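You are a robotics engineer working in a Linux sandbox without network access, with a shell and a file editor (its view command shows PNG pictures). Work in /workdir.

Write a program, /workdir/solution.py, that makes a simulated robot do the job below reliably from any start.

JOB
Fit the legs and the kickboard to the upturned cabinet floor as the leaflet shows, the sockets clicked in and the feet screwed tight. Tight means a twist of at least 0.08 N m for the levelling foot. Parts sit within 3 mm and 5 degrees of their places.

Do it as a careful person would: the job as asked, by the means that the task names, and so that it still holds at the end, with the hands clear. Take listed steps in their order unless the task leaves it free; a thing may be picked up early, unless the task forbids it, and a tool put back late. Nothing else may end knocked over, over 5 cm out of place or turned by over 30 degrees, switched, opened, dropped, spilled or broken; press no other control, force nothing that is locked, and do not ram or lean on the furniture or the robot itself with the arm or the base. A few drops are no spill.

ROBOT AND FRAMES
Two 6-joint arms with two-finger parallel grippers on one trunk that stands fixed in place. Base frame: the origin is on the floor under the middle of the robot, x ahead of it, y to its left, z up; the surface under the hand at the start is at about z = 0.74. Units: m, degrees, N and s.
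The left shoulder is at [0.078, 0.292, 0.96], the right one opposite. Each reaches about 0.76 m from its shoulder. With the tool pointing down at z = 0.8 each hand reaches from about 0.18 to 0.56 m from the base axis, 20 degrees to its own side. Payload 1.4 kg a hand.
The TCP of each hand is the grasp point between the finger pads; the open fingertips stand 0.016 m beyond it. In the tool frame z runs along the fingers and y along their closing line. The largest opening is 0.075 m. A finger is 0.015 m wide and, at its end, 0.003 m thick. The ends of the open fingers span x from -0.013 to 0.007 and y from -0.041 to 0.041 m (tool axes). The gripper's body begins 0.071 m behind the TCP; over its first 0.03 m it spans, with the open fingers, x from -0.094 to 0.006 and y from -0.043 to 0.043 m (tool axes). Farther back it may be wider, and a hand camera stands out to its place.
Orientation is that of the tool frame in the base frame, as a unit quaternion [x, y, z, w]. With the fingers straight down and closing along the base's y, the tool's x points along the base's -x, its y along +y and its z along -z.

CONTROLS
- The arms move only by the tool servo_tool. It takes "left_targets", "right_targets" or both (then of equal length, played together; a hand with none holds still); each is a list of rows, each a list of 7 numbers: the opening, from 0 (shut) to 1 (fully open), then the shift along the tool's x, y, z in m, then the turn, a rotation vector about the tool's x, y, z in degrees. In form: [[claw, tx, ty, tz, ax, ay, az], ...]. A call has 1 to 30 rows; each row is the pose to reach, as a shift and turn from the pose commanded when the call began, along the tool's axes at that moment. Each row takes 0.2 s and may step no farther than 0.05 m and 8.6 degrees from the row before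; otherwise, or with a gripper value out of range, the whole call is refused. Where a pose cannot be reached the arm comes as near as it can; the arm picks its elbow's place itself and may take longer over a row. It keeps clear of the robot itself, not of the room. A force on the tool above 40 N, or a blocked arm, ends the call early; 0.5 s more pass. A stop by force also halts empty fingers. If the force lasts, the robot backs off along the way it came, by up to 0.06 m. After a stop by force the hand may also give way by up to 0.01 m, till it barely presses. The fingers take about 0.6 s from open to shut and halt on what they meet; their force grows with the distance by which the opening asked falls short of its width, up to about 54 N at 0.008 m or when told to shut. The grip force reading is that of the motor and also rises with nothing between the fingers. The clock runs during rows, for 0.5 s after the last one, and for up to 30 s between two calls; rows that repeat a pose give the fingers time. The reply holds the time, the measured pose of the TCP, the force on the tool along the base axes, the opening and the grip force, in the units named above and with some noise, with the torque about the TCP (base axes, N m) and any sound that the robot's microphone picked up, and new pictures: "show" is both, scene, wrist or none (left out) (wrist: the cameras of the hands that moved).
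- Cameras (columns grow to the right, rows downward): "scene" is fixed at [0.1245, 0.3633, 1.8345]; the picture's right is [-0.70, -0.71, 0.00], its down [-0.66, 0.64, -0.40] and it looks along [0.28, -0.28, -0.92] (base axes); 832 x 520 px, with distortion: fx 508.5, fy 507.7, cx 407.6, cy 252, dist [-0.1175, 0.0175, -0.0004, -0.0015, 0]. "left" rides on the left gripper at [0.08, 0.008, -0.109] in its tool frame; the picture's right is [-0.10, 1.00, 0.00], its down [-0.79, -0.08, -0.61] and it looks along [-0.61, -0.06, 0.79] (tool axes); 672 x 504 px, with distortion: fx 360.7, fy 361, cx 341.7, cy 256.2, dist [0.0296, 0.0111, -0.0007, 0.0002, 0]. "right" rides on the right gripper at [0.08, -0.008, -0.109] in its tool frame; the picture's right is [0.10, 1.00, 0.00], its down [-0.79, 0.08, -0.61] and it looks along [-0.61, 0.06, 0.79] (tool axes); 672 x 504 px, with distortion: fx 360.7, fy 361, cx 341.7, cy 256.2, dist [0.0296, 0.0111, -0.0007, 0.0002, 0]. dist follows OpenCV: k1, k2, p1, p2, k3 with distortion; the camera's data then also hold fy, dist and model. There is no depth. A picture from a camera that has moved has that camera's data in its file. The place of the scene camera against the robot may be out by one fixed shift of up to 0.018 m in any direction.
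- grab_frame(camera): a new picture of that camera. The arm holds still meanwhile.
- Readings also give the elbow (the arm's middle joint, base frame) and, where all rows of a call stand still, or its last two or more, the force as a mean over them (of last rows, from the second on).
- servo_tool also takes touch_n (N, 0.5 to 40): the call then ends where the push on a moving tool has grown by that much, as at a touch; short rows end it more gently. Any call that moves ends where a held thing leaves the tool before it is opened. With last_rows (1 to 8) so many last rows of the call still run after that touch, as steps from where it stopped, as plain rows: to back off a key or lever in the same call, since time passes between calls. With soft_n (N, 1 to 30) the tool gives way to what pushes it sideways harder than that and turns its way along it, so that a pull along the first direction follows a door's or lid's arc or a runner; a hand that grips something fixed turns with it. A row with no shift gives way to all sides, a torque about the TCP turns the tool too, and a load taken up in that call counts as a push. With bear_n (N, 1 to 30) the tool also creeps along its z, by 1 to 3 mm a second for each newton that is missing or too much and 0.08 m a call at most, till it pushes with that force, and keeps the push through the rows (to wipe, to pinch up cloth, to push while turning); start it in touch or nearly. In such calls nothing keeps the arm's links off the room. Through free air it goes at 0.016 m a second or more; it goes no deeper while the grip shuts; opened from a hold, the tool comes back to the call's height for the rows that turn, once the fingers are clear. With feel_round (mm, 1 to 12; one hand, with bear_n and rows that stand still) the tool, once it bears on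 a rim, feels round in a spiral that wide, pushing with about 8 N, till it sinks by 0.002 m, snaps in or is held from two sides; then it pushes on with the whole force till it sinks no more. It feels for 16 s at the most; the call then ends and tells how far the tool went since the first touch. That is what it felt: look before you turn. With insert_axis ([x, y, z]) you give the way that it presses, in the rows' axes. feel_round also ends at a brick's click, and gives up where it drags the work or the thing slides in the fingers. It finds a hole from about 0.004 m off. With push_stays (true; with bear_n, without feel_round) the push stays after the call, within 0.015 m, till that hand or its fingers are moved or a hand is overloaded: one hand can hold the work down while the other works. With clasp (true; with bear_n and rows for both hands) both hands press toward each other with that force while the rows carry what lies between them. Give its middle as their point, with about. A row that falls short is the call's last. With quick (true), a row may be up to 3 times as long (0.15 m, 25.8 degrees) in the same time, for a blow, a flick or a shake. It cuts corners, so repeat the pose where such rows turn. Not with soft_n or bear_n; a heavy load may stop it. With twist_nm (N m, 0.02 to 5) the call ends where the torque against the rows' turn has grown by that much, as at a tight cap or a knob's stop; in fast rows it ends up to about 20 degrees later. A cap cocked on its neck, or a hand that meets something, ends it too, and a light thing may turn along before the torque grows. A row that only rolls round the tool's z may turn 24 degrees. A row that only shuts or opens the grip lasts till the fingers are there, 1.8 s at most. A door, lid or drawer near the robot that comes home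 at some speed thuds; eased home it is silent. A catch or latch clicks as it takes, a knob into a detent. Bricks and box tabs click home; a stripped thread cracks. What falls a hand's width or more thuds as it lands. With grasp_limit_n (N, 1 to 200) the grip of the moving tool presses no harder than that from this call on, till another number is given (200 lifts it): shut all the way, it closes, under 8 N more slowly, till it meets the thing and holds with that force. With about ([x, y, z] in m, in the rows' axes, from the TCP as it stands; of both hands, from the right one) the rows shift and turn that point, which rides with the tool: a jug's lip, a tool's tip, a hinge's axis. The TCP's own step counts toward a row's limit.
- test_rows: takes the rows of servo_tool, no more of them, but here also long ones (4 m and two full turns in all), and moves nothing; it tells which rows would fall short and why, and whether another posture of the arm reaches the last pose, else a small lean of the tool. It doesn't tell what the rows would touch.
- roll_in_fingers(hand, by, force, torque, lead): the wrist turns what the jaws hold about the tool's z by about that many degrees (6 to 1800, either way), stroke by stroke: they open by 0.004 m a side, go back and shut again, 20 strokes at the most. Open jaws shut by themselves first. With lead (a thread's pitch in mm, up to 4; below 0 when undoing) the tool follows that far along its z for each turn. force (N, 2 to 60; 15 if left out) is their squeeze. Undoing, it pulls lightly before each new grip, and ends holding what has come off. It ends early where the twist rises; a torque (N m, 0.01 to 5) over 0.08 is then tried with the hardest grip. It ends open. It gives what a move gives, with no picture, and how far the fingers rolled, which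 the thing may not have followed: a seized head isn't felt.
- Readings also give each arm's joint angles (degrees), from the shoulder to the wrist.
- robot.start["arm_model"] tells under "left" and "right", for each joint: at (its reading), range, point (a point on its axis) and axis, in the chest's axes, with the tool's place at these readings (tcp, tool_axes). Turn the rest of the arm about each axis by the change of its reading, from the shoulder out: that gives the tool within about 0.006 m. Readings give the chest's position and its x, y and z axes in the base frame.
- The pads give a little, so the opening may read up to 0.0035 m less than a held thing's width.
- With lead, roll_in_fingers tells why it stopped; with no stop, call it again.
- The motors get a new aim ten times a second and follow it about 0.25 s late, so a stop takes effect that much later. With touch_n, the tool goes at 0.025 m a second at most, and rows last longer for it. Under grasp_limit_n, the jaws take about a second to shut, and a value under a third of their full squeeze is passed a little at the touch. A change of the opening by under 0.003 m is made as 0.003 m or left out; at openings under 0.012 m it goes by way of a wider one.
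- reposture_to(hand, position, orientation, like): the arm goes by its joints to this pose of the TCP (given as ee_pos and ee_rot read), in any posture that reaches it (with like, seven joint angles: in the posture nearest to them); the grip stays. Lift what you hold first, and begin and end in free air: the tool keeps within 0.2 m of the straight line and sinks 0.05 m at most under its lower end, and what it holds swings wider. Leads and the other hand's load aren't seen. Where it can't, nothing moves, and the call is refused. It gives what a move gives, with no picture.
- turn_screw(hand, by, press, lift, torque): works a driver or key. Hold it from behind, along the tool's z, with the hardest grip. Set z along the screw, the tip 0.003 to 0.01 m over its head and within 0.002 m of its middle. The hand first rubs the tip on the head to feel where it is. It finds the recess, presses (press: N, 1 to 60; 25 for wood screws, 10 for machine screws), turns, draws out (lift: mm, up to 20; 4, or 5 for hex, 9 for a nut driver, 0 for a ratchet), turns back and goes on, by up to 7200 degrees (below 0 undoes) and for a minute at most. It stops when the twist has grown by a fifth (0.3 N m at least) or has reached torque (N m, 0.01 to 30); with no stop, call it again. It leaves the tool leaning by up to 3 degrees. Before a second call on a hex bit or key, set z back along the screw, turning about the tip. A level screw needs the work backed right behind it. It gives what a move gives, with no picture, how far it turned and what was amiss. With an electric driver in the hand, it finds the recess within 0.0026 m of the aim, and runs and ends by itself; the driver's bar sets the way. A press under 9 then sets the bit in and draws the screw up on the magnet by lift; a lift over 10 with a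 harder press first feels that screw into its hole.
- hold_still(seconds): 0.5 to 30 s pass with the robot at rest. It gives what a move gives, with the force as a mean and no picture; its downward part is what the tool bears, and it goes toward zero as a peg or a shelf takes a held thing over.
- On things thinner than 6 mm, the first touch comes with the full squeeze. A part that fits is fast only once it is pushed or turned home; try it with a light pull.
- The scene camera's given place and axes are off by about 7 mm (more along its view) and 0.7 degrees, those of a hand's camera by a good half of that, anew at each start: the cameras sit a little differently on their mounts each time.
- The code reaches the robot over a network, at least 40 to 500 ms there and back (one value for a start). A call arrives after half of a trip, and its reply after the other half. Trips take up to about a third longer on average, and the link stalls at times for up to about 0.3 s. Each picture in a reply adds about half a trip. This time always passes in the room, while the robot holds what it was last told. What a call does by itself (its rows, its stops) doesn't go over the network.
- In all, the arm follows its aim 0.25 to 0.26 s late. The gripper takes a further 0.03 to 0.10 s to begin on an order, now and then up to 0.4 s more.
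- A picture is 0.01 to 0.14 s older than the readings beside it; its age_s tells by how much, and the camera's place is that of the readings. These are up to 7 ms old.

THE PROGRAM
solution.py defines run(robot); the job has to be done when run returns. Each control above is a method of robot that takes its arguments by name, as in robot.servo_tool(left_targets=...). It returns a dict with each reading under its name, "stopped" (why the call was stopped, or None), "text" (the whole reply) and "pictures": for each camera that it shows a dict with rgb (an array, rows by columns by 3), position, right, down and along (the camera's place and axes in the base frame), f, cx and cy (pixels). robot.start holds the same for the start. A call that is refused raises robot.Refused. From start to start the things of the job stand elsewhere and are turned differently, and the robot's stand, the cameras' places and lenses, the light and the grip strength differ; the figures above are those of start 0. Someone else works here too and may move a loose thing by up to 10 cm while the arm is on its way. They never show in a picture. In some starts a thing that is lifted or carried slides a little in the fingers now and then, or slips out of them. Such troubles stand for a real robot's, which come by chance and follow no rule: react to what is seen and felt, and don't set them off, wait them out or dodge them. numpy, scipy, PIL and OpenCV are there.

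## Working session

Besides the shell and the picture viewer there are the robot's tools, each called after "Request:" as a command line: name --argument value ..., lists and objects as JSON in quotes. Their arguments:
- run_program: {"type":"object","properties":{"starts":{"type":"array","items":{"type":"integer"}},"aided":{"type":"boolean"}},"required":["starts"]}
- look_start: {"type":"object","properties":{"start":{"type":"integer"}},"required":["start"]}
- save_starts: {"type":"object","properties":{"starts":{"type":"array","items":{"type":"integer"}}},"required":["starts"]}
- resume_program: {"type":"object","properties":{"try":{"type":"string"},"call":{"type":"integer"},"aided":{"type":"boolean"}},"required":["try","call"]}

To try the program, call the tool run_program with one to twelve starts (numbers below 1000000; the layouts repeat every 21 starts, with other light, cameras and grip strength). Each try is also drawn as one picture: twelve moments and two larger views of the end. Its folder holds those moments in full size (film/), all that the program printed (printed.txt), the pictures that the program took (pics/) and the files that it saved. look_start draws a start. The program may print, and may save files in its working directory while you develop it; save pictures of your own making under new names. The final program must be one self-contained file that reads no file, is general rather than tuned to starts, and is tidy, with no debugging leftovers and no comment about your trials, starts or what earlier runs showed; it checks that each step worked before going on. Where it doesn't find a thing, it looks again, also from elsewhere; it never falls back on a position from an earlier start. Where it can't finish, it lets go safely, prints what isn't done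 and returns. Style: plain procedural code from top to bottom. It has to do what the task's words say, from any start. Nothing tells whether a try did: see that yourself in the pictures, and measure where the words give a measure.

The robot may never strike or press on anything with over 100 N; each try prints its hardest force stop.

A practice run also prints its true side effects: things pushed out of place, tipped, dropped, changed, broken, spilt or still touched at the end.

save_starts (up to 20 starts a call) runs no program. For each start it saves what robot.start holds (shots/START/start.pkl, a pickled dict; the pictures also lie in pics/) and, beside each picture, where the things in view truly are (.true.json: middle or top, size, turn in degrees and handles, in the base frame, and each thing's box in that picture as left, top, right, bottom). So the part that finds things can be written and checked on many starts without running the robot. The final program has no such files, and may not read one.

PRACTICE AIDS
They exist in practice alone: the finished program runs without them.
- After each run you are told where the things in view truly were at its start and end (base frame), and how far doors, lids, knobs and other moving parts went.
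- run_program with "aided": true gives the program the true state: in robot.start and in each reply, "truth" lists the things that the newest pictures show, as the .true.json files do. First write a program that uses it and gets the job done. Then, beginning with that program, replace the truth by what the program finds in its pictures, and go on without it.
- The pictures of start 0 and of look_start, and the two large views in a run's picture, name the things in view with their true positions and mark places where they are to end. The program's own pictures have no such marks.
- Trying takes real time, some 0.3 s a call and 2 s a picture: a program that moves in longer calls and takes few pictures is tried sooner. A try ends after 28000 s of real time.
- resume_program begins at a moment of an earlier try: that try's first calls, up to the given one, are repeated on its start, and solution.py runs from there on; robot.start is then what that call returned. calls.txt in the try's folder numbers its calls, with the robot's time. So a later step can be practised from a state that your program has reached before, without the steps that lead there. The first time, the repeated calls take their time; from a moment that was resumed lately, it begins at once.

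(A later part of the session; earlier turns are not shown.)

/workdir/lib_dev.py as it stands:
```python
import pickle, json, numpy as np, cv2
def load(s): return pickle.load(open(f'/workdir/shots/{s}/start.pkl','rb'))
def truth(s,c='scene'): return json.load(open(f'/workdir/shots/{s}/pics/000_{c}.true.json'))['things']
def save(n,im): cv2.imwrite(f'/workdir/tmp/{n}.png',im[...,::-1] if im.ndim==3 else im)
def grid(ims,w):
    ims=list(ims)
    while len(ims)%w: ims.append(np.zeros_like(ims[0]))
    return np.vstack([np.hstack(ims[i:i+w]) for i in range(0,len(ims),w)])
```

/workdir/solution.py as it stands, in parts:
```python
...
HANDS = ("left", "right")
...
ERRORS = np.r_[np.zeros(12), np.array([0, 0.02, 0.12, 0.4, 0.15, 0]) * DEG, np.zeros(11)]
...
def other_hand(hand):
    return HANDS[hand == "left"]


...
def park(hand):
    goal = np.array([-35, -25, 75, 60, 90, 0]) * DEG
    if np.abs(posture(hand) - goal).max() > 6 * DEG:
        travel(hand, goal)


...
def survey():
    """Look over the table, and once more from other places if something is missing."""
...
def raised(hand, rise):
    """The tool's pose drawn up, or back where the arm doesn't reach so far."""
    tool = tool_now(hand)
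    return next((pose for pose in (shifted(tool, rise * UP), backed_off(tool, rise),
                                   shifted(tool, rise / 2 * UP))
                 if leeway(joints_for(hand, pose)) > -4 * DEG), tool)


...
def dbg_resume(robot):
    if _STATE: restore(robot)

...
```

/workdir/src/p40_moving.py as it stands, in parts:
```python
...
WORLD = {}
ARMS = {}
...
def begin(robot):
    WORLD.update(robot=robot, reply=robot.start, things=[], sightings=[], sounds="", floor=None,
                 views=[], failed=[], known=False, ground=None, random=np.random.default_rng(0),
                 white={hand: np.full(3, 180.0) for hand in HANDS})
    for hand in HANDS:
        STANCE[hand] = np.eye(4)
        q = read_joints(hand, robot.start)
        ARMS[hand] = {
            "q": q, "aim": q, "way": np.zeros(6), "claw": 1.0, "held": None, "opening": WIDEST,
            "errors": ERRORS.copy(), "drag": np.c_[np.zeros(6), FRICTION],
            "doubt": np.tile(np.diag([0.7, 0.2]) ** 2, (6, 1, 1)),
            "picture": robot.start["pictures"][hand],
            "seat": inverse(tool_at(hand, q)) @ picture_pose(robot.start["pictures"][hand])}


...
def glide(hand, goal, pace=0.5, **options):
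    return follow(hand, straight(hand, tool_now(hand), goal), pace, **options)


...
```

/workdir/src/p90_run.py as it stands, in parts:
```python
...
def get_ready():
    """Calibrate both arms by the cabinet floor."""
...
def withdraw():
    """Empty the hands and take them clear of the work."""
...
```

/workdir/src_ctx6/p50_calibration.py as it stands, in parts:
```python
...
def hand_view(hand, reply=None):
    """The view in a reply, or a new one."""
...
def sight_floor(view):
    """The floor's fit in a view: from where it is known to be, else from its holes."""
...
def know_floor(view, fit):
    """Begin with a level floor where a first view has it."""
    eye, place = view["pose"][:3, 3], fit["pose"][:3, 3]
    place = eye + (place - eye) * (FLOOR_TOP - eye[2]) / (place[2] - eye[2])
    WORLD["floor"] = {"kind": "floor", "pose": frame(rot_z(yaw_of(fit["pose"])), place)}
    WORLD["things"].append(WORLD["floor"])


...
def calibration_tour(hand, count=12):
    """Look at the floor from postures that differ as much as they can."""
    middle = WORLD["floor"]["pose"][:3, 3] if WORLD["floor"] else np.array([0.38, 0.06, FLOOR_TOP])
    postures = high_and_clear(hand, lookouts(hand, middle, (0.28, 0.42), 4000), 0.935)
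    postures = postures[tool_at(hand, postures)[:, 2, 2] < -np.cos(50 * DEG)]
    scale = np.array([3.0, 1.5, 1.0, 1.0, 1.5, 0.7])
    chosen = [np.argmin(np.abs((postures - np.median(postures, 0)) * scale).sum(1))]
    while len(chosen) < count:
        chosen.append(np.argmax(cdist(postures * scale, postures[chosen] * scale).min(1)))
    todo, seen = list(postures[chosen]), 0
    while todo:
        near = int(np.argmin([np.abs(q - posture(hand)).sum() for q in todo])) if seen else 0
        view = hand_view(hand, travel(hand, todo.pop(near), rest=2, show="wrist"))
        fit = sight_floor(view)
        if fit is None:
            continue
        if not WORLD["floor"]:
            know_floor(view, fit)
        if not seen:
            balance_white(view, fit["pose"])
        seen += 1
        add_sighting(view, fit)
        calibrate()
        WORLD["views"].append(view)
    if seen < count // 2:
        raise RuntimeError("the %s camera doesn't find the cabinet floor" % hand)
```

```bash
cd /workdir && cat src/p70_fitting.py src/p80_board.py src/p90_run.py
```

```text
# ---------------------------------------------------------------- fitting the small parts

THREAD = 0.012
PITCH = 0.004
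# Per part: the heights over home and the pushes by which it goes down, once it has entered.
WAYS_DOWN = {"socket": [(-0.0005, force) for force in (8, 16, 22, 28, 33)],
             "leg": [(0.002, 0), (-0.001, 4)], "clip": [(0.03, 0), (0.005, 0), (-0.001, 4)],
             "foot": [(THREAD + 0.008, 0), (THREAD + 0.002, 0), (THREAD - 0.002, 0)]}


def fitted(kind, seat):
    return next((t for t in things_of(kind) if t.get("seat") == seat), None)


def floor_near(view, seat, others):
    """The floor's pose as a view has it, weighted toward one seat."""
    things = floor_things(WORLD["floor"]["pose"])
    things.insert(0, things.pop(seat + 1))
    things += [t for t in obstacles() if "seat" in t and t["kind"] in ("socket", "leg")]
    others = drawn(WORLD["floor"], *things) + others
    fit = fit_edges([view], things, others, np.r_[0.006, 0.006, 0.002, 0.005, 0.005, 0.02],
                    (10, 5, 3, 2))
    dbg_fit("floor", [view], things, others, fit)  #D
    if fit["share"] < 0.55 or fit["count"] < 25:
        raise RuntimeError("the cabinet floor isn't where it was")
    move_floor(standing(fit["pose"], FLOOR_TOP) @ frame(place=-SEATS[seat]))
    return fit["pose"] @ frame(place=-SEATS[seat])


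def sight_home(view, seat, target):
    """The held part's fitted pose as a view has it; target gives it in the floor's frame."""
    held = ARMS[view["hand"]]["held"]
    held["thing"]["pose"] = view["tool"] @ held["grip"]
    return floor_near(view, seat, [held["thing"]]) @ target


def best_target(hand, seat):
    """The held part's fitted pose in the floor's frame, turned as suits the grip."""
    held = ARMS[hand]["held"]
    kind = held["thing"]["kind"]
    costs = seat_costs(hand, held["thing"], seat, inverse(held["grip"])[None], 1.0)[:, 0]
    if not np.isfinite(costs.min()):
        raise RuntimeError("the %s can't be fitted as it is held" % kind)
    return home_of(kind, seat, turns_of(kind)[costs.argmin()])


def line_up(hand, seat):
    """Measure the held part beside its seat and bring it over that. Returns its target."""
    rim = FITS[ARMS[hand]["held"]["thing"]["kind"]][1]
    show_part(hand, over(WORLD["floor"]["pose"] @ best_target(hand, seat), rim + 0.018))
    target = best_target(hand, seat)
    waiting = tool_for(hand, over(WORLD["floor"]["pose"] @ target, rim + 0.016))
    if leeway(joints_for(hand, waiting)) > -4 * DEG:
        travel(hand, joints_for(hand, waiting), 0.6, rest=0)
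    return target


def hover(hand, seat, target, home):
    """Bring the held part to just over the rim. Returns its fitted pose and whether it is true.

    The second joint alone lets the part down the last bit, so the part waits on that joint's arc.
    """
    kind = ARMS[hand]["held"]["thing"]["kind"]
    rim = over(home, FITS[kind][1])
    drop = jacobian(hand, posture(hand), rim[:3, 3])[:3, 1]
    drop /= -drop[2]
    reply = run_in(hand, joints_for(hand, tool_for(hand, shifted(rim, -0.0025 * drop))), show="wrist")
    for trims in range(4):
        view = hand_view(hand, reply)
        if kind == "socket":
            measure_grip(view, False)
        home = sight_home(view, seat, target)
        place = part_now(hand)[:3, 3]
        miss = place - over(home, FITS[kind][1])[:3, 3]
        height, miss = miss[2], miss + miss[2] * drop
        dbg("hover", kind, trims, height / MM, (miss / MM).round(1))  #D
        if height < 0.005 and np.linalg.norm(miss) < FITS[kind][2]:
            return home, True
        if trims == 3 or not 0.0005 < height < 0.005 or np.linalg.norm(miss) > 0.005:
            return home, False
        reply = trim(hand, place, miss, show="wrist")


def enter(hand, seat, target):
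    """Let the held part down on its seat until it sinks in. Returns its fitted pose, if it does."""
    kind = ARMS[hand]["held"]["thing"]["kind"]
    rim, depth = FITS[kind][1], 0.005 if kind == "socket" else 0.008
    home = WORLD["floor"]["pose"] @ target
    for attempt in range(4):
        home, true = hover(hand, seat, target, home)
        if not true:
            continue
        follow(hand, posture(hand) + (0, 0.7 * DEG, 0, 0, 0, 0), free=False)
        dbg_part("dropped", hand, over(home, rim))  #D
        view = hand_view(hand, lower(hand, home, rim - depth, 0, show="wrist"))
        home = sight_home(view, seat, target)
        miss = apply(inverse(over(home, rim)), part_now(hand)[:3, 3])
        dbg_part("landed %d" % attempt, hand, over(home, rim))  #D
        if miss[2] < -0.4 * depth or (kind == "socket" and np.hypot(*miss[:2]) < 0.0008):
            return home
    return None


def push_home(hand, seat, target, home):
    """Take a part that has entered all the way down. Tells whether it got there."""
    kind = ARMS[hand]["held"]["thing"]["kind"]
    WORLD["sounds"] = ""
    for height, force in WAYS_DOWN[kind]:
        lower(hand, home, height, force)
        if kind == "socket" and "snap" in WORLD["sounds"]:
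            return True
    for _ in range(3):
        view = hand_view(hand, follow(hand, posture(hand), free=False, show="wrist"))
        measure_grip(view, False)
        home = sight_home(view, seat, target)
        miss = step_between(over(home, THREAD * (kind == "foot")), part_now(hand))
        dbg("pushed", kind, mmd(miss))  #D
        if miss[2] < (0.0012 if kind == "socket" else 0.004) and (kind != "clip" or abs(miss[5]) < 2 * DEG):
            return True
        lower(hand, home, *WAYS_DOWN[kind][-1])
    return False


def seated_pose(kind, seat, pose):
    """A part's pose on its seat, if a measured pose in the floor's frame is about that."""
    home = home_of(kind, seat, yaw_of(pose) - (wrap(yaw_of(pose), np.pi / 2) if kind in ("socket", "leg") else 0))
    miss = pose[:3, 3] - home[:3, 3]
    dbg("seated?", kind, mmd(step_between(home, pose)), yaw_of(pose) / DEG)  #D
    if np.hypot(*miss[:2]) > 0.005 or tilt_of(pose) > 6 * DEG or miss[2] > 0.005 + THREAD * (kind == "foot"):
        return None
    return WORLD["floor"]["pose"] @ over(home, np.clip(miss[2], 0, THREAD * (kind == "foot")))


def fit_part(hand, seat):
    """Fit the held part, and see that it stays."""
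    thing = ARMS[hand]["held"]["thing"]
    kind = thing["kind"]
    for _ in range(4):
        target = line_up(hand, seat)
        home = enter(hand, seat, target)
        if home is not None and push_home(hand, seat, target, home):
            break
        rise = FITS[kind][1] + 0.018 - height_over(hand, WORLD["floor"]["pose"] @ target)
        unhindered(hand, glide(hand, raised(hand, max(rise, 0.005)), 0.2))
    else:
        raise RuntimeError("the %s doesn't go into its place" % kind)
    view = let_go(hand)
    floor = floor_near(view, seat, [])
    thing["pose"] = over(floor @ target, THREAD * (kind == "foot"))
    fit = measure(view, thing, spread(3, 3), (10, 5, 3, 2))
    pose = seated_pose(kind, seat, inverse(floor) @ fit["pose"])
    dbg_truth(kind, thing["pose"][:2, 3])  #D
    if fit["share"] < 0.5 or pose is None:
        raise RuntimeError("the %s hasn't stayed in its place" % kind)
    thing.update(seat=seat, pose=pose)


# ---------------------------------------------------------------- screwing the feet in

KNOB = 0.055


def widest_stroke(hand, top, things):
    """Tool turns for the widest clockwise stroke about a foot, with as little pitch as will do."""
    bearing = bearing_of(hand, top)
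    best, most = [], 0
    for pitch in np.arange(0, 42, 4) * DEG:
        turns = hand_turn(bearing + np.arange(78, -79, -6) * DEG, pitch)
        tools = frame(turns, top) @ frame(place=-PAD)
        labels, count = ndimage.label(strain(hand, tools, WIDEST, things, 0.012) < 0.4)
        for label in range(1, count + 1):
            worth = (labels == label).sum() * np.exp(-pitch / (45 * DEG))
            if worth > most:
                best, most = turns[labels == label], worth
    return most, hand, best


def sight_foot(view, foot):
    """Measure how far a foot has yet to go in."""
    seat = foot["seat"]
    fit = measure(view, foot, np.r_[0.003, 0.003, 0.003, 0.02, 0.02, 0.3], (14, 6, 3, 2))
    if fit["share"] < 0.5:
        raise RuntimeError("a foot isn't where it was")
    home = WORLD["floor"]["pose"] @ home_of("foot", seat)
    height = fit["pose"][2, 3] - home[2, 3]
    foot["pose"] = over(standing(fit["pose"], home[2, 3]), np.clip(height, 0, THREAD))
    dbg("foot height", height / MM)  #D
    dbg_truth("foot", home[:2, 3])  #D
    return height


def resists(hand, top):
    """Twist the held foot a little further with the hardest grip. Tells whether it stays behind."""
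    set_claw(hand, 0.0, 6, grasp_limit_n=200)
    goal = frame(rot_z(-4 * DEG), top) @ shifted(tool_now(hand), -top)
    follow(hand, joints_for(hand, goal), free=False, rest=3)
    short = step_between(goal, tool_now(hand))[5]
    dbg_arm("twist", hand, goal)  #D
    follow(hand, posture(hand), free=False)
    return short > 1.5 * DEG


def screw_tight(foot):
    """Turn a foot in by its knob, stroke by stroke, until it is down and tight."""
    top = apply(foot["pose"], KNOB * UP)
    things = obstacles(foot, fitted("leg", foot["seat"]))
    _, hand, turns = max((widest_stroke(hand, top - THREAD * UP, things) for hand in HANDS),
                         key=lambda stroke: stroke[0])
    if len(turns) < 5:
        raise RuntimeError("no hand has room to turn a foot")
    dbg("STROKE", hand, len(turns), np.arccos(-turns[0][2, 2]) / DEG)  #D
    park(other_hand(hand))
    above = backed_off(frame(turns[len(turns) // 2], top) @ frame(place=-PAD), 0.03)
    reply = travel(hand, joints_for(hand, above), claw=1.0, rest=2, show="wrist")
    sight_foot(hand_view(hand, reply), foot)
    reached = len(turns) // 2
    for _ in range(int(1500 / (6 * len(turns) - 12)) + 4):
        tools = frame(turns, apply(foot["pose"], KNOB * UP)) @ frame(place=-PAD)
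        reply = follow(hand, joints_for(hand, tools[reached::-1]), rest=2, show="wrist")
        height = sight_foot(hand_view(hand, unhindered(hand, reply)), foot)
        grasp(hand, "foot", 15)
        sink = np.minimum(PITCH * np.arange(len(turns)) / 60, max(height, 0))
        reply = follow(hand, joints_for(hand, over(tools, -sink)), free=False, rest=2, twist_nm=0.15)
        dbg_arm("turned", hand, tools[-1])  #D
        reached = int((turns * tool_now(hand)[:3, :3]).sum((1, 2)).argmax())
        foot["pose"] = over(foot["pose"], -sink[reached])
        if reply["stopped"] and height - sink[reached] < 0.003:
            foot["tight"] = resists(hand, apply(foot["pose"], KNOB * UP))
        set_claw(hand, WIDEST)
        if foot.get("tight"):
            unhindered(hand, glide(hand, raised(hand, 0.03), 0.4))
            foot["pose"] = WORLD["floor"]["pose"] @ home_of("foot", foot["seat"])
            return
    raise RuntimeError("a foot doesn't get tight")


# ---------------------------------------------------------------- the kickboard

RAILS = np.array([(-0.115, -0.01, 0.022), (0.115, -0.01, 0.022)])


def best_lookout(hand, groups, points):
    """A clear posture from which the camera measures groups of things best at these points."""
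    postures = lookouts(hand, points.mean(0), (0.2, 0.45), 4000)
    postures = postures[room(hand, postures) > 0.04][:50]
    doubts = []
    for q in postures:
        view, doubt = view_from(hand, q), 0.0
        for group in groups:
            others = drawn(*sum(groups, []), WORLD["floor"]) + sum(
                (other for other in groups if other is not group), [])
            edges, normals, _ = visible_edges(view, group, others, 4, 8.0)
            rows = edge_rows(view, edges, normals, points.mean(0))
            spreads = np.linalg.inv(rows.T @ rows + np.diag(spread(20, 5) ** -2))
            for point in points - points.mean(0):
                carry = np.c_[np.eye(3), np.cross(point, np.eye(3))]
                doubt += np.trace(carry @ spreads @ carry.T)
        doubts.append(doubt)
    if not doubts:
        raise RuntimeError("the %s camera has no place to look from" % hand)
    dbg("lookout", len(doubts), np.sqrt(np.sort(doubts)[:3] / len(points)) / MM)  #D
    return postures[np.argmin(doubts)]


def floor_group():
    return floor_things(WORLD["floor"]["pose"]) + [
        t for t in obstacles() if "seat" in t and t["kind"] in ("socket", "leg")]


def sight_board(view, pose, with_floor):
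    """The board's pose as a view has it; with the floor in view too, it is set against that."""
    board = {"kind": "board", "pose": pose}
    fits = []
    for sag in (0, 4, -4, 8, -8):
        fits.append(measure(view, dict(board, pose=pose @ frame(rot_y(sag * DEG))), spread(10, 4)))
        if fits[-1]["share"] > 0.68:
            break
    fit = max(fits, key=lambda fit: fit["share"])
    if fit["share"] < 0.5:
        raise RuntimeError("the board isn't where it should be")
    if not with_floor:
        return fit["pose"]
    floor = floor_near(view, 2, [dict(board, pose=fit["pose"])])
    return WORLD["floor"]["pose"] @ inverse(floor) @ fit["pose"]


def watch_board(hand, with_floor=True):
    """Measure the held board with the other hand's camera."""
    if not holds(hand, "board"):
        raise RuntimeError("the board has left the fingers")
    pose = sight_board(hand_view(other_hand(hand)), part_now(hand), with_floor)
    ARMS[hand]["held"]["grip"] = inverse(tool_now(hand)) @ pose


def show_board(hand, pose, groups):
    """Carry the board to a pose, and have the other hand's camera watch it."""
    park(other_hand(hand))
    travel(hand, joints_for(hand, tool_for(hand, pose)), 0.4)
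    board = {"kind": "board", "pose": part_now(hand)}
    lookout = best_lookout(other_hand(hand), [[board]] + groups, apply(pose, RAILS))
    travel(other_hand(hand), lookout, rest=2)
    watch_board(hand, bool(groups))


def rail_misses(pose, target):
    """How far each of the board's rails is from its place, in the floor's axes."""
    return apply(inverse(WORLD["floor"]["pose"]) @ pose, RAILS) - apply(target, RAILS)


def slide_on(hand, target):
    """Lean the board on the clips' heads and let its rails down over them. Tells if both went."""
    for _ in range(6):
        waiting = WORLD["floor"]["pose"] @ shifted(target, (0, 0.005, FITS["board"][1]))
        run_in(hand, joints_for(hand, tool_for(hand, waiting)))
        watch_board(hand)
        miss = rail_misses(part_now(hand), target)
        dbg("waiting", (miss / MM).round(1).tolist())  #D
        if abs(miss[:, 0].mean()) < 0.002 and np.ptp(miss[:, 1:], axis=0).max() < 0.004:
            break
    for height, push in ((0.028, 0), (0.022, 0), (0.016, 0), (0.011, 0), (0.005, 0), (-0.001, 2)):
        floor = WORLD["floor"]["pose"]
        lower(hand, floor @ target, height, push, -1.5 * floor[:3, 1] * (height > 0.01), 0.001)
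        watch_board(hand)
        miss = rail_misses(part_now(hand), target)
        dbg("sliding", height / MM, (miss / MM).round(1).tolist())  #D
        if miss[:, 2].max() > max(height + 0.007, 0.016):
            return False
    return miss[:, 2].max() < 0.004 and np.abs(miss[:, 1]).max() < 0.003


def fit_board(hand):
    """Slide the held board down on the clips, and see that it stays."""
    board, target = ARMS[hand]["held"]["thing"], best_target(hand, 0)
    show_board(hand, WORLD["floor"]["pose"] @ shifted(target, (0, 0.02, 0.045)), [floor_group()])
    for _ in range(5):
        if slide_on(hand, target):
            break
        lower(hand, WORLD["floor"]["pose"] @ target, FITS["board"][1] + 0.006, 0)
        watch_board(hand)
    else:
        raise RuntimeError("the board doesn't go down on the clips")
    let_go(hand)
    pose, board["pose"] = board["pose"], shifted(board["pose"], -UP)
    board["pose"] = sight_board(hand_view(other_hand(hand)), pose, True)
    dbg("board", (rail_misses(board["pose"], target) / MM).round(1).tolist())  #D
    if np.abs(rail_misses(board["pose"], target)).max() > 0.004:
        raise RuntimeError("the board hasn't stayed in its place")
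    board["seat"] = 0


# ---------------------------------------------------------------- the job

STEPS = {"socket": (0, 1, 2, 3), "leg": (0, 1, 2, 3), "clip": (2, 3), "foot": (0, 1, 2, 3),
         "board": (0,)}


def get_ready():
    """Calibrate both arms by the cabinet floor."""
    for hand in HANDS:
        view = hand_view(hand, WORLD["robot"].start)
        fit = None if WORLD["floor"] or WORLD["reply"] is not WORLD["robot"].start else sight_floor(view)
        if fit:
            know_floor(view, fit)
    for hand in HANDS:
        park(other_hand(hand))
        calibration_tour(hand)


def free_seats(kind):
    return [seat for seat in STEPS[kind] if not fitted(kind, seat)]


def loose_feet():
    return [foot for foot in things_of("foot") if "seat" in foot and not foot.get("tight")]


def next_step():
    """Do the next thing that the leaflet asks for."""
    if loose_feet():
        screw_tight(loose_feet()[0])
        return
    kind = next(kind for kind in STEPS if free_seats(kind))
    things = [thing for thing in things_of(kind) if "seat" not in thing]
    if not things:
        raise RuntimeError("a %s isn't to be found" % kind)
    plan = plan_move(things, free_seats(kind)) or clearing_plan(things, free_seats(kind))
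    if not plan:
        raise RuntimeError("no hand can take a %s to its place" % kind)
    dbg_plan(plan)  #D
    if not pick(plan):
        return
    if plan["seat"] is None:
        put_down(plan["hand"], plan["pose"])
    elif kind == "board":
        fit_board(plan["hand"])
    else:
        fit_part(plan["hand"], plan["seat"])


def set_aside(hand):
    """Put down what the hand still holds: in a good place, or else straight below."""
    kind = ARMS[hand]["held"]["thing"]["kind"]
    try:
        glide(hand, raised(hand, 0.02), 0.3)
        put_down(hand)
    except RuntimeError:
        if ARMS[hand]["held"] and holds(hand, kind):
            lowest = apply(part_now(hand), corners(kind))[:, 2].min()
            glide(hand, shifted(tool_now(hand), (TABLE - lowest) * UP), 0.2, free=False, touch_n=4)


def withdraw():
    """Empty the hands and take them clear of the work."""
    for hand, arm in ARMS.items():
        if arm["held"] and holds(hand, arm["held"]["thing"]["kind"]):
            set_aside(hand)
        arm["held"] = None
        if arm["claw"] < 0.5:
            set_claw(hand, min(max(arm["opening"] + 0.02, 0.045), WIDEST))
            glide(hand, raised(hand, 0.04), 0.3)
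    for hand in HANDS:
        park(hand)


def undone():
    missing = ["%d x %s not fitted" % (len(free_seats(kind)), kind) for kind in STEPS if free_seats(kind)]
    return missing + ["a foot not tight"] * len(loose_feet())


def run(robot):
    begin(robot)
    dbg_resume(robot)  #D
    troubles = 0
    for _ in range(90):
        try:
            if not WORLD["known"]:
                withdraw()
                if not WORLD["sightings"] or WORLD["ground"] is None and troubles:
                    get_ready()
                survey()
            dbg_state("step")  #D
            next_step()
        except (RuntimeError, robot.Refused) as trouble:
            print("Trouble: %s." % trouble)
            dbg("TROUBLE", trouble)  #D
            WORLD["failed"] += [tool_now(hand) for hand in HANDS]
            WORLD["known"], troubles = False, troubles + 1
        if troubles > 12 or not undone():
            break
    try:
        withdraw()
    except (RuntimeError, robot.Refused) as trouble:
        print("The hands aren't clear: %s." % trouble)
    print("Not done: " + ", ".join(undone()) + "." if undone() else "All parts are fitted.")
```

```bash
cd /workdir && cat hooks.py build.py; ls runs | tail -50; cat fake.py
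```

```text
import pickle as _pk, time as _time, traceback as _tb, os as _os
np.set_printoptions(suppress=True,linewidth=250,precision=2)
cv2.setNumThreads(1)
_OUT=open('out.txt','w'); _LOG=open('log.pkl','wb'); _N=[0,0]; _os.makedirs('fits',exist_ok=True)
def dbg(*a):
    _OUT.write('%d %.0fs '%(_N[0],WORLD['reply']['clock'])+' '.join('%g'%round(x,2) if isinstance(x,float) else str(x) for x in a)+'\n'); _OUT.flush()
def mmd(step): return np.r_[np.asarray(step[:3])/MM,np.asarray(step[3:])/DEG].round(1)
_KNOWN=('_ee_pos','_ee_rot','_wrist_force','_mean force','_wrist_torque','_opening','_grasp_force','_joint angles','_elbow',' z of')
class _Proxy:
    def __init__(s,r):
        s.r=r; s.start=r.start; s.Refused=r.Refused
        _pk.dump(('start',{a:({c:{x:y for x,y in p.items() if x!='rgb'} for c,p in b.items()} if a=='pictures' else b) for a,b in r.start.items()}),_LOG)
    def __getattr__(s,name):
        def f(**k):
            r=getattr(s.r,name)(**k); _N[0]+=1
            for c,p in r.get('pictures',{}).items(): p['call']=(_N[0],c)
            slim={a:({c:{x:y for x,y in p.items() if x!='rgb'} for c,p in b.items()} if a=='pictures' else b) for a,b in r.items()}
            _pk.dump(('call',_N[0],name,k,slim),_LOG); _LOG.flush()
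            ex={a:b for a,b in r.items() if not a.endswith(_KNOWN) and a not in ('text','clock','truth','pictures','chest position','chest axes','stops so far') and b is not None}
            if ex: dbg('!',name,ex)
            return r
        return f
_make_view=make_view
def make_view(picture,pose,white):
    v=_make_view(picture,pose,white); v['call']=picture.get('call'); v['white']=np.array(white); return v
def slim_view(v): return {k:x for k,x in v.items() if k!='rgb'}
def _draw(view,things,others,size=300):
    pts,n,c=visible_edges(view,list(things),list(others),2,2.0); U=project(view,pts)
    im=(255*np.clip(view['rgb']*.85,0,1)**.6).astype(np.uint8)
    m=project(view,apply(things[0]['pose'],np.vstack([p['points'] for p in SHAPES[things[0]['kind']]]))); m=np.clip(m,0,im.shape[1::-1]); lo,hi=m.min(0),m.max(0); c=(lo+hi)/2; half=max(hi-lo)/2+15
    if half>150: size*=2
    scale=size/2/half; o=c-half
    im=cv2.warpAffine(im,np.array([[scale,0,-o[0]*scale],[0,scale,-o[1]*scale]]),(size,size),flags=cv2.INTER_CUBIC)
    for u in (U-o)*scale: cv2.circle(im,(int(u[0]*16),int(u[1]*16)),10,(255,0,0),-1,cv2.LINE_AA,4)
    return np.ascontiguousarray(im[::-1,::-1]) if view.get('hand') else im
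def dbg_fit(tag,views,things,others,fit):
    ch=fit['pose']@inverse(things[0]['pose']); placed=[{'kind':t['kind'],'pose':ch@t['pose']} for t in things]
    sd=np.sqrt(np.diag(np.linalg.inv(fit['info']+np.diag(spread(50,20)**-2.))))
    dbg('fit',tag,things[0]['kind'],'%.2f'%fit['share'],fit['count'],'d',mmd(step_between(things[0]['pose'],fit['pose'])),'sd',mmd(sd),'at',(fit['pose'][:3,3]/MM).round(1),'%.1f'%(yaw_of(fit['pose'])/DEG),'%.1f'%(tilt_of(fit['pose'])/DEG))
    _pk.dump(('fit',_N[0],tag,[slim_view(v) for v in views],[dict(t) for t in things],[dict(t) for t in others],fit),_LOG); _LOG.flush()
    _N[1]+=1; im=_draw(views[-1],placed,others); cv2.putText(im,'%d %s %.2f'%(_N[0],tag,fit['share']),(3,14),0,.45,(255,255,0),1)
    cv2.imwrite('fits/%04d_%03d_%s_%s.jpg'%(_N[0],_N[1],tag,things[0]['kind']),im[...,::-1])
def dbg_arm(tag,hand,goal=None):
    a=ARMS[hand]; r=WORLD['reply']; T=tool_now(hand)
    dbg(tag,hand[0],'tcp',(T[:3,3]/MM).round(1),*(['err',mmd(step_between(goal,T))] if goal is not None else []),'lag',((a['aim']-a['q'])/DEG).round(1),'F',np.round(r.get(hand+'_mean force',r[hand+'_wrist_force']),1),'T',r[hand+'_wrist_torque'],'o',round(a['opening']/MM,1),r[hand+'_grasp_force'])
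def dbg_state(tag=''):
    arms={h:dict(a,picture={k:v for k,v in a['picture'].items() if k!='rgb'}) for h,a in ARMS.items()}
    _pk.dump(('state',_N[0],_pk.dumps(({k:v for k,v in WORLD.items() if k not in ('robot','reply','views')},arms,STANCE)),tag),_LOG); _LOG.flush(); dbg('STATE',tag)
_STATE=None
def restore(robot):
    import base64
    w,a,st=_pk.loads(base64.b64decode(_STATE[1])); _N[0]=_STATE[0]; WORLD.update(w,robot=robot,reply=robot.start,views=[]); ARMS.update(a); STANCE.update(st)
    for x in ARMS.values(): x['picture']['rgb']=np.zeros((504,672,3),np.uint8)
    dbg('RESUMED')
def _logged(run):
    def wrapped(robot):
        t=_time.process_time()
        try: run(_Proxy(robot))
        except Exception: _OUT.write(_tb.format_exc()); print('CRASH',_tb.format_exc()[-100:])
        dbg_state(); _OUT.write('cpu %.0f s\n'%(_time.process_time()-t)); _OUT.flush()
    return wrapped
_KINDS={'cabinet leg':'leg','leg socket':'socket','levelling foot':'foot','plinth clip':'clip','cabinet floor':'floor','green kickboard':'board'}
def truth_things(reply):
    out=[]
    tr=reply['truth']
    for t in tr:
        k=_KINDS.get(t['name'])
        if not k: continue
        T=frame(rot_z(t['yaw']*DEG),[*t['centre'][:2],t['foot_top_z'][0]])
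        if k=='floor': T[2,3]=.756
        if k=='board': T=T@frame(place=(0,.0045,0))
        if k=='clip': T=T@frame(place=(0,-.0115,0))
        out.append({'kind':k,'pose':T,'tilt':t['tilt']})
    return out
def dbg_truth(kind,near,reply=None):
    r=reply or WORLD['reply']
    if 'truth' not in r: return
    c=[t for t in r['truth'] if _KINDS.get(t['name'])==kind]
    if c:
        t=min(c,key=lambda t:np.linalg.norm(np.array(t['centre'][:2])-near[:2])); dbg('   truth',kind,t['centre'],t['foot_top_z'],'yaw',t['yaw'],'tilt',t['tilt'])
def dbg_part(tag,hand,T):
    a=ARMS[hand]; r=WORLD['reply']
    dbg(tag,'err',*mmd(step_between(T,part_now(hand))),'lag',*((a['aim']-a['q'])/DEG).round(1),'F',*np.round(r.get(hand+'_mean force',r[hand+'_wrist_force']),0),'T',*r[hand+'_wrist_torque'])
def dbg_views(views):
    _pk.dump(('views',_N[0],[slim_view(v) for v in views]),_LOG); _LOG.flush()
def dbg_world():
    dbg('WORLD',' '.join('%s%s%s'%(t['kind'],(middle_of(t)/MM).round().astype(int).tolist(),'' if tilt_of(t['pose'])<.1 else 't%.0f'%(tilt_of(t['pose'])/DEG)) for t in WORLD['things'] if 'seat' not in t))
def dbg_plan(p):
    t=p['thing']; T=t['pose']@p['grip']
    dbg('PLAN',t['kind'],(middle_of(t)/MM).round(),'tilt %.0f'%(tilt_of(t['pose'])/DEG),p['hand'],'seat',p['seat'],'slant %.0f'%(np.arccos(-T[2,2])/DEG),'pad',(apply(p['grip'],PAD)/MM).round(),(joints_for(p['hand'],T)/DEG).round(),*([] if p['seat'] is not None else ['to',(p['pose'][:3,3]/MM).round(),'tilt %.0f'%(tilt_of(p['pose'])/DEG)]))
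def dbg_resume(robot):
    if _STATE: restore(robot)
import sys,glob,re,pickle,base64
# build.py release | build.py dev [extra.py ..] [RUN:CALL]
src=''.join(open(f).read() for f in sorted(glob.glob('/workdir/src/p*.py')))
if sys.argv[1]=='release':
    src=''.join(l for l in src.splitlines(True) if not l.rstrip().endswith('#D')).rstrip()+'\n'
else:
    src+='\n'+open('/workdir/hooks.py').read()
    for a in sys.argv[2:]:
        if a.startswith('W:'):
            _,w,n=a.split(':'); src+='\n_STATE=(%d,%r)\n'%(int(n),base64.b64encode(open(f'/workdir/tmp/world{w}.pkl','rb').read()))
        elif ':' in a:
            run,n=a.split(':'); f=open(f'/workdir/runs/{run}/log.pkl','rb')
            while True:
                l=pickle.load(f)
                if l[0]=='state' and l[1]==int(n): break
            src+='\n_STATE=(%d,%r)\n'%(l[1],base64.b64encode(l[2]))
        else: src+='\n'+open(a).read()
    src+='\nrun=_logged(run)\n'
compile(src,'solution.py','exec'); open('/workdir/solution.py','w').write(src); print(len(src.splitlines()),'lines')
009_start0
010_start0
011_start0
012_start0
013_start0
013_start12
014_start0
014_start12
015_start12
016_start12
017_start0
017_start12
017_start2
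018_start0
018_start12
019_start0
019_start12
020_start0
020_start12
021_start0
021_start11
022_start0
022_start11
023_start0
024_start0
025_start0
026_start0
027_start0
028_start0
028_start1
028_start10
028_start2
028_start3
028_start4
028_start5
028_start6
028_start7
028_start8
028_start9
029_start11
029_start12
029_start13
029_start14
029_start15
029_start16
029_start17
029_start18
029_start19
029_start20
030_start17
"""Kinematic stand-in for the robot, for logic tests: python3 fake.py START [START..] runs solution.py"""
import sys, os, runpy, pickle, numpy as np, cv2
sys.path.insert(0,'/workdir')
import dev as D
from dev import *
from lib_dev import load, truth
KINDS={'cabinet leg':'leg','leg socket':'socket','levelling foot':'foot','plinth clip':'clip','cabinet floor':'floor','green kickboard':'board'}
NAMES={v:k for k,v in KINDS.items()}
def things_of(s):
    out=[]
    for t in truth(s):
        k=KINDS[t['name']]; T=frame(rot_z(t['yaw']*DEG),[*t['centre'][:2],t['foot_top_z'][0]])
        if k=='floor': T[2,3]=.756
        if k=='board': T=T@frame(place=(0,.0045,0))
        if k=='clip': T=T@frame(place=(0,-.0115,0))
        out.append({'kind':k,'pose':T})
    return out
class Refused(Exception): pass
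class Fake:
    Refused=Refused
    def __init__(s,n):
        s.r0=load(n); s.things=things_of(n); s.rng=np.random.default_rng(n); s.clock=0.; s.turned={}; s.heard=None
        s.q={h:read_joints(h,s.r0) for h in HANDS}; s.cmd={h:tool_at(h,s.q[h]) for h in HANDS}
        s.off={h:s.rng.normal(0,1.*DEG,6) for h in HANDS}; s.open={h:.075 for h in HANDS}; s.held={h:None for h in HANDS}
        s.X={h:inverse(s.cmd[h])@picture_pose(s.r0['pictures'][h]) for h in HANDS}; s.way={h:np.zeros(6) for h in HANDS}
        s.start=s.reply(['scene','left','right'])
    def true(s,h): return tool_at(h,s.q[h]+s.off[h]+joint_error(h,s.q[h],s.way[h],ERRORS))
    def pic(s,c):
        p=dict(s.r0['pictures'][c]); p['dist']=np.zeros(5); own=[]
        if c=='scene': T=picture_pose(p)
        else:
            R=tool_at(c,s.q[c])@s.X[c]; T=s.true(c)@s.X[c]; p.update(position=R[:3,3],right=R[:3,0],down=R[:3,1],along=R[:3,2]); own=hand_things(s.true(c),s.open[c])
        H,W=p['rgb'].shape[:2]; v=make_view(p,T,1); im=np.zeros((2*H,2*W,3),np.uint8); im[:]=COLOURS[TOP]*190
        fl=[t for t in s.things if t['kind']=='floor'][0]; items=[]
        for t in floor_things(fl['pose'])+[t for t in s.things if t is not fl]+own:
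            for pc in SHAPES.get(t['kind'],[]):
                P=apply(inverse(T)@t['pose'],pc['points'])
                if P[:,2].max()<.02: continue
                if P[:,2].min()<.02:
                    E=apply(inverse(T)@t['pose'],pc['edges']); E=E[(E[:,0,2]-.02)*(E[:,1,2]-.02)<0]
                    P=np.vstack([P[P[:,2]>=.02],E[:,0]+(E[:,1]-E[:,0])*((.02-E[:,0,2])/(E[:,1,2]-E[:,0,2]))[:,None]])
                d=np.linalg.norm(apply(t['pose'],pc['middle'])-T[:3,3])
                if t['kind'] in('floor','holes'): d={RIM:30,WHITE:20,HOLE:10}[pc['material']]
                if t['kind']=='board' and pc['material']==BLACK: d=np.linalg.norm(apply(t['pose'],(0,0,.057))-T[:3,3])+(1e-4 if apply(inverse(t['pose']),T[:3,3])[1]>0 else -1e-4)
                items.append((d,to_pixels(v,P[:,:2]/P[:,2:]),pc['material']))
        for d,U,m in sorted(items,key=lambda a:-a[0]):
            cv2.fillConvexPoly(im,cv2.convexHull(np.round(np.clip(U*2+.5,-2e4,2e4)*16).astype(np.int32)),(COLOURS[m]*190).tolist(),8,4)
        p['rgb']=cv2.GaussianBlur(cv2.resize(im,(W,H),interpolation=cv2.INTER_AREA),(0,0),.7); return p
    def reply(s,cams=()):
        r={'stopped':None,'text':'','clock':s.clock,'pictures':{c:s.pic(c) for c in cams}}
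        if s.heard: r['heard']=s.heard; s.heard=None
        for h in HANDS:
            T=tool_at(h,s.q[h]); r.update({h+'_ee_pos':T[:3,3].round(4),h+'_ee_rot':Rotation.from_matrix(T[:3,:3]).as_quat().round(3),h+'_joint angles':np.insert(s.q[h]/DEG,2,0).round(1),h+'_opening':s.open[h],h+'_grasp_force':50. if s.held[h] else 0.,h+'_wrist_force':[0,0,0],h+'_mean force':[0,0,0],h+'_wrist_torque':[0,0,0]})
        r['truth']=[{'name':NAMES[t['kind']],'centre':apply(t['pose'],{'clip':(0,.0115,0),'board':(0,-.0045,0)}.get(t['kind'],(0,0,0))).round(3).tolist(),'foot_top_z':[round(t['pose'][2,3],3),0],'yaw':round(yaw_of(t['pose'])/DEG),'tilt':round(tilt_of(t['pose'])/DEG)} for t in s.things if t['kind'] in NAMES]
        return r
    def grab_frame(s,camera): return {'pictures':{camera:s.pic(camera)}}
    def hold_still(s,seconds): s.clock+=seconds; return s.reply()
    def goto(s,h,T):
        c=joints_for(h,T); s.cmd[h]=T
        if np.abs(tool_at(h,c)-T).max()>1e-4 or leeway(c)<-6.5*DEG: print('FAKE out of reach',h,c/DEG)
        old=s.q[h]; s.q[h]=np.clip(s.q[h],c-FRICTION,c+FRICTION); s.way[h]=np.tanh(3*(c-s.q[h])/FRICTION)
        if s.held[h]:
            t=s.held[h][0]; was=t['pose']; P=s.true(h)@s.held[h][1]; fl=[t for t in s.things if t['kind']=='floor'][0]['pose']; loc=apply(inverse(fl),was[:3,3])
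            low=.756 if abs(loc[0])<.17 and abs(loc[1])<.12 else .74
            if t['kind'] in FITS and np.linalg.norm(SEATS[:,:2]-loc[:2],axis=1).min()<.004: low=.756+FITS[t['kind']][0]+(max(0,.016-s.turned.get(id(t),0)*.004/2/np.pi) if t['kind']=='foot' else 0)
            if P[2,3]<low-1e-4 and was[2,2]>.9:
                if t['kind']=='foot' and low>.8:
                    d=-wrap(yaw_of(P)-yaw_of(was)); d=min(d,4*2*np.pi-s.turned.get(id(t),0)); s.turned[id(t)]=s.turned.get(id(t),0)+d; was=frame(rot_z(-d)@was[:3,:3],was[:3,3])
                if t['kind']=='socket' and low<.75 and low>.741 and not t.get('snapped') and P[2,3]<low-.01: t['snapped']=True; s.heard='snap'
                P=frame(was[:3,:3],(*was[:2,3],low)); q=joints_for(h,P@inverse(s.held[h][1])); s.q[h]=q-s.off[h]-joint_error(h,q-s.off[h],s.way[h],ERRORS)
            t['pose']=s.true(h)@s.held[h][1]
    def reposture_to(s,hand,position,orientation): s.goto(hand,frame(Rotation.from_quat(orientation).as_matrix(),position)); return s.reply()
    def servo_tool(s,show=None,**k):
        moved=[]
        for h in HANDS:
            rows=k.get(h+'_targets')
            if not rows: continue
            moved.append(h); C=s.cmd[h]; last=C; assert 1<=len(rows)<=30
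            for row in rows:
                T=C@frame(turn_of(np.array(row[4:])*DEG),row[1:4]); d=step_between(last,T); last=T
                if np.linalg.norm(d[:3])>.05 or np.linalg.norm(d[3:])>8.6*DEG: raise Refused('step %s'%d)
                s.goto(h,T); s.clock+=.2; w=row[0]*.075
                if s.held[h] and w>s.open[h]: s.held[h]=None
                if not s.held[h]:
                    if w<s.open[h]:
                        for t in s.things:
                            wd={'socket':.045,'leg':.032,'clip':.04,'foot':.054,'board':.016}.get(t['kind'])
                            if wd and w<wd<s.open[h] and distance_to(t,apply(s.true(h),[(0,0,.01)]))[0]<0.001: s.held[h]=(t,inverse(s.true(h))@t['pose']); w=wd
                    s.open[h]=w
        s.clock+=.7
        return s.reply({'wrist':moved,'scene':['scene'],'both':moved+['scene']}.get(show,[]))
if __name__=='__main__':
    for n in map(int,sys.argv[1:]):
        d=f'/workdir/tmp/fake{n}'; os.system(f'rm -rf {d}; mkdir -p {d}'); os.chdir(d)
        runpy.run_path('/workdir/solution.py')['run'](Fake(n))
```

```bash
cd /workdir && python3 - <<'E'
import re
p='src/p90_run.py'; s=open(p).read()
a=s.index('def get_ready():'); b=s.index('def free_seats')
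s=s[:a]+'''def glance():
    """Take the floor's place from the first pictures, if they show it."""
    for hand in HANDS:
        view = hand_view(hand, WORLD["reply"])
        fit = None if WORLD["floor"] else sight_floor(view)
        if fit:
            know_floor(view, fit)


def take_stock():
    """Calibrate the arms, if they aren't yet, and find all things anew."""
    for hand in HANDS:
        if not ARMS[hand]["calibrated"]:
            park(other_hand(hand))
            calibration_tour(hand)
    survey()


'''+s[b:]
s=s.replace('''    begin(robot)
    dbg_resume(robot)  #D
''','''    begin(robot)
    glance()
    dbg_resume(robot)  #D
''')
s=s.replace('''                withdraw()
                if not WORLD["sightings"] or WORLD["ground"] is None and troubles:
                    get_ready()
                survey()
''','''                empty_hands()
                take_stock()
''')
s=s.replace('''def withdraw():
    """Empty the hands and take them clear of the work."""
''','''def empty_hands():
''')
s=s.replace('''            glide(hand, raised(hand, 0.04), 0.3)
    for hand in HANDS:
        park(hand)
''','''            glide(hand, raised(hand, 0.04), 0.3)
''')
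s=s.replace('''        withdraw()
    except''','''        empty_hands()
        for hand in HANDS:
            park(hand)
    except''')
open(p,'w').write(s)
p='src/p40_moving.py'; s=open(p).read()
s=s.replace('''"errors": ERRORS.copy(), "drag"''','''"errors": ERRORS.copy(), "calibrated": False, "drag"''')
open(p,'w').write(s)
p='src/p50_calibration.py'; s=open(p).read()
s=s.replace('''doesn't find the cabinet floor" % hand)
''','''doesn't find the cabinet floor" % hand)
    ARMS[hand]["calibrated"] = True
''')
open(p,'w').write(s)
E
python3 build.py dev && grep -n "withdraw" solution.py; python3 -m pyflakes solution.py 2>&1 | head
```

```text
2515 lines
python3.13: No module named pyflakes
```

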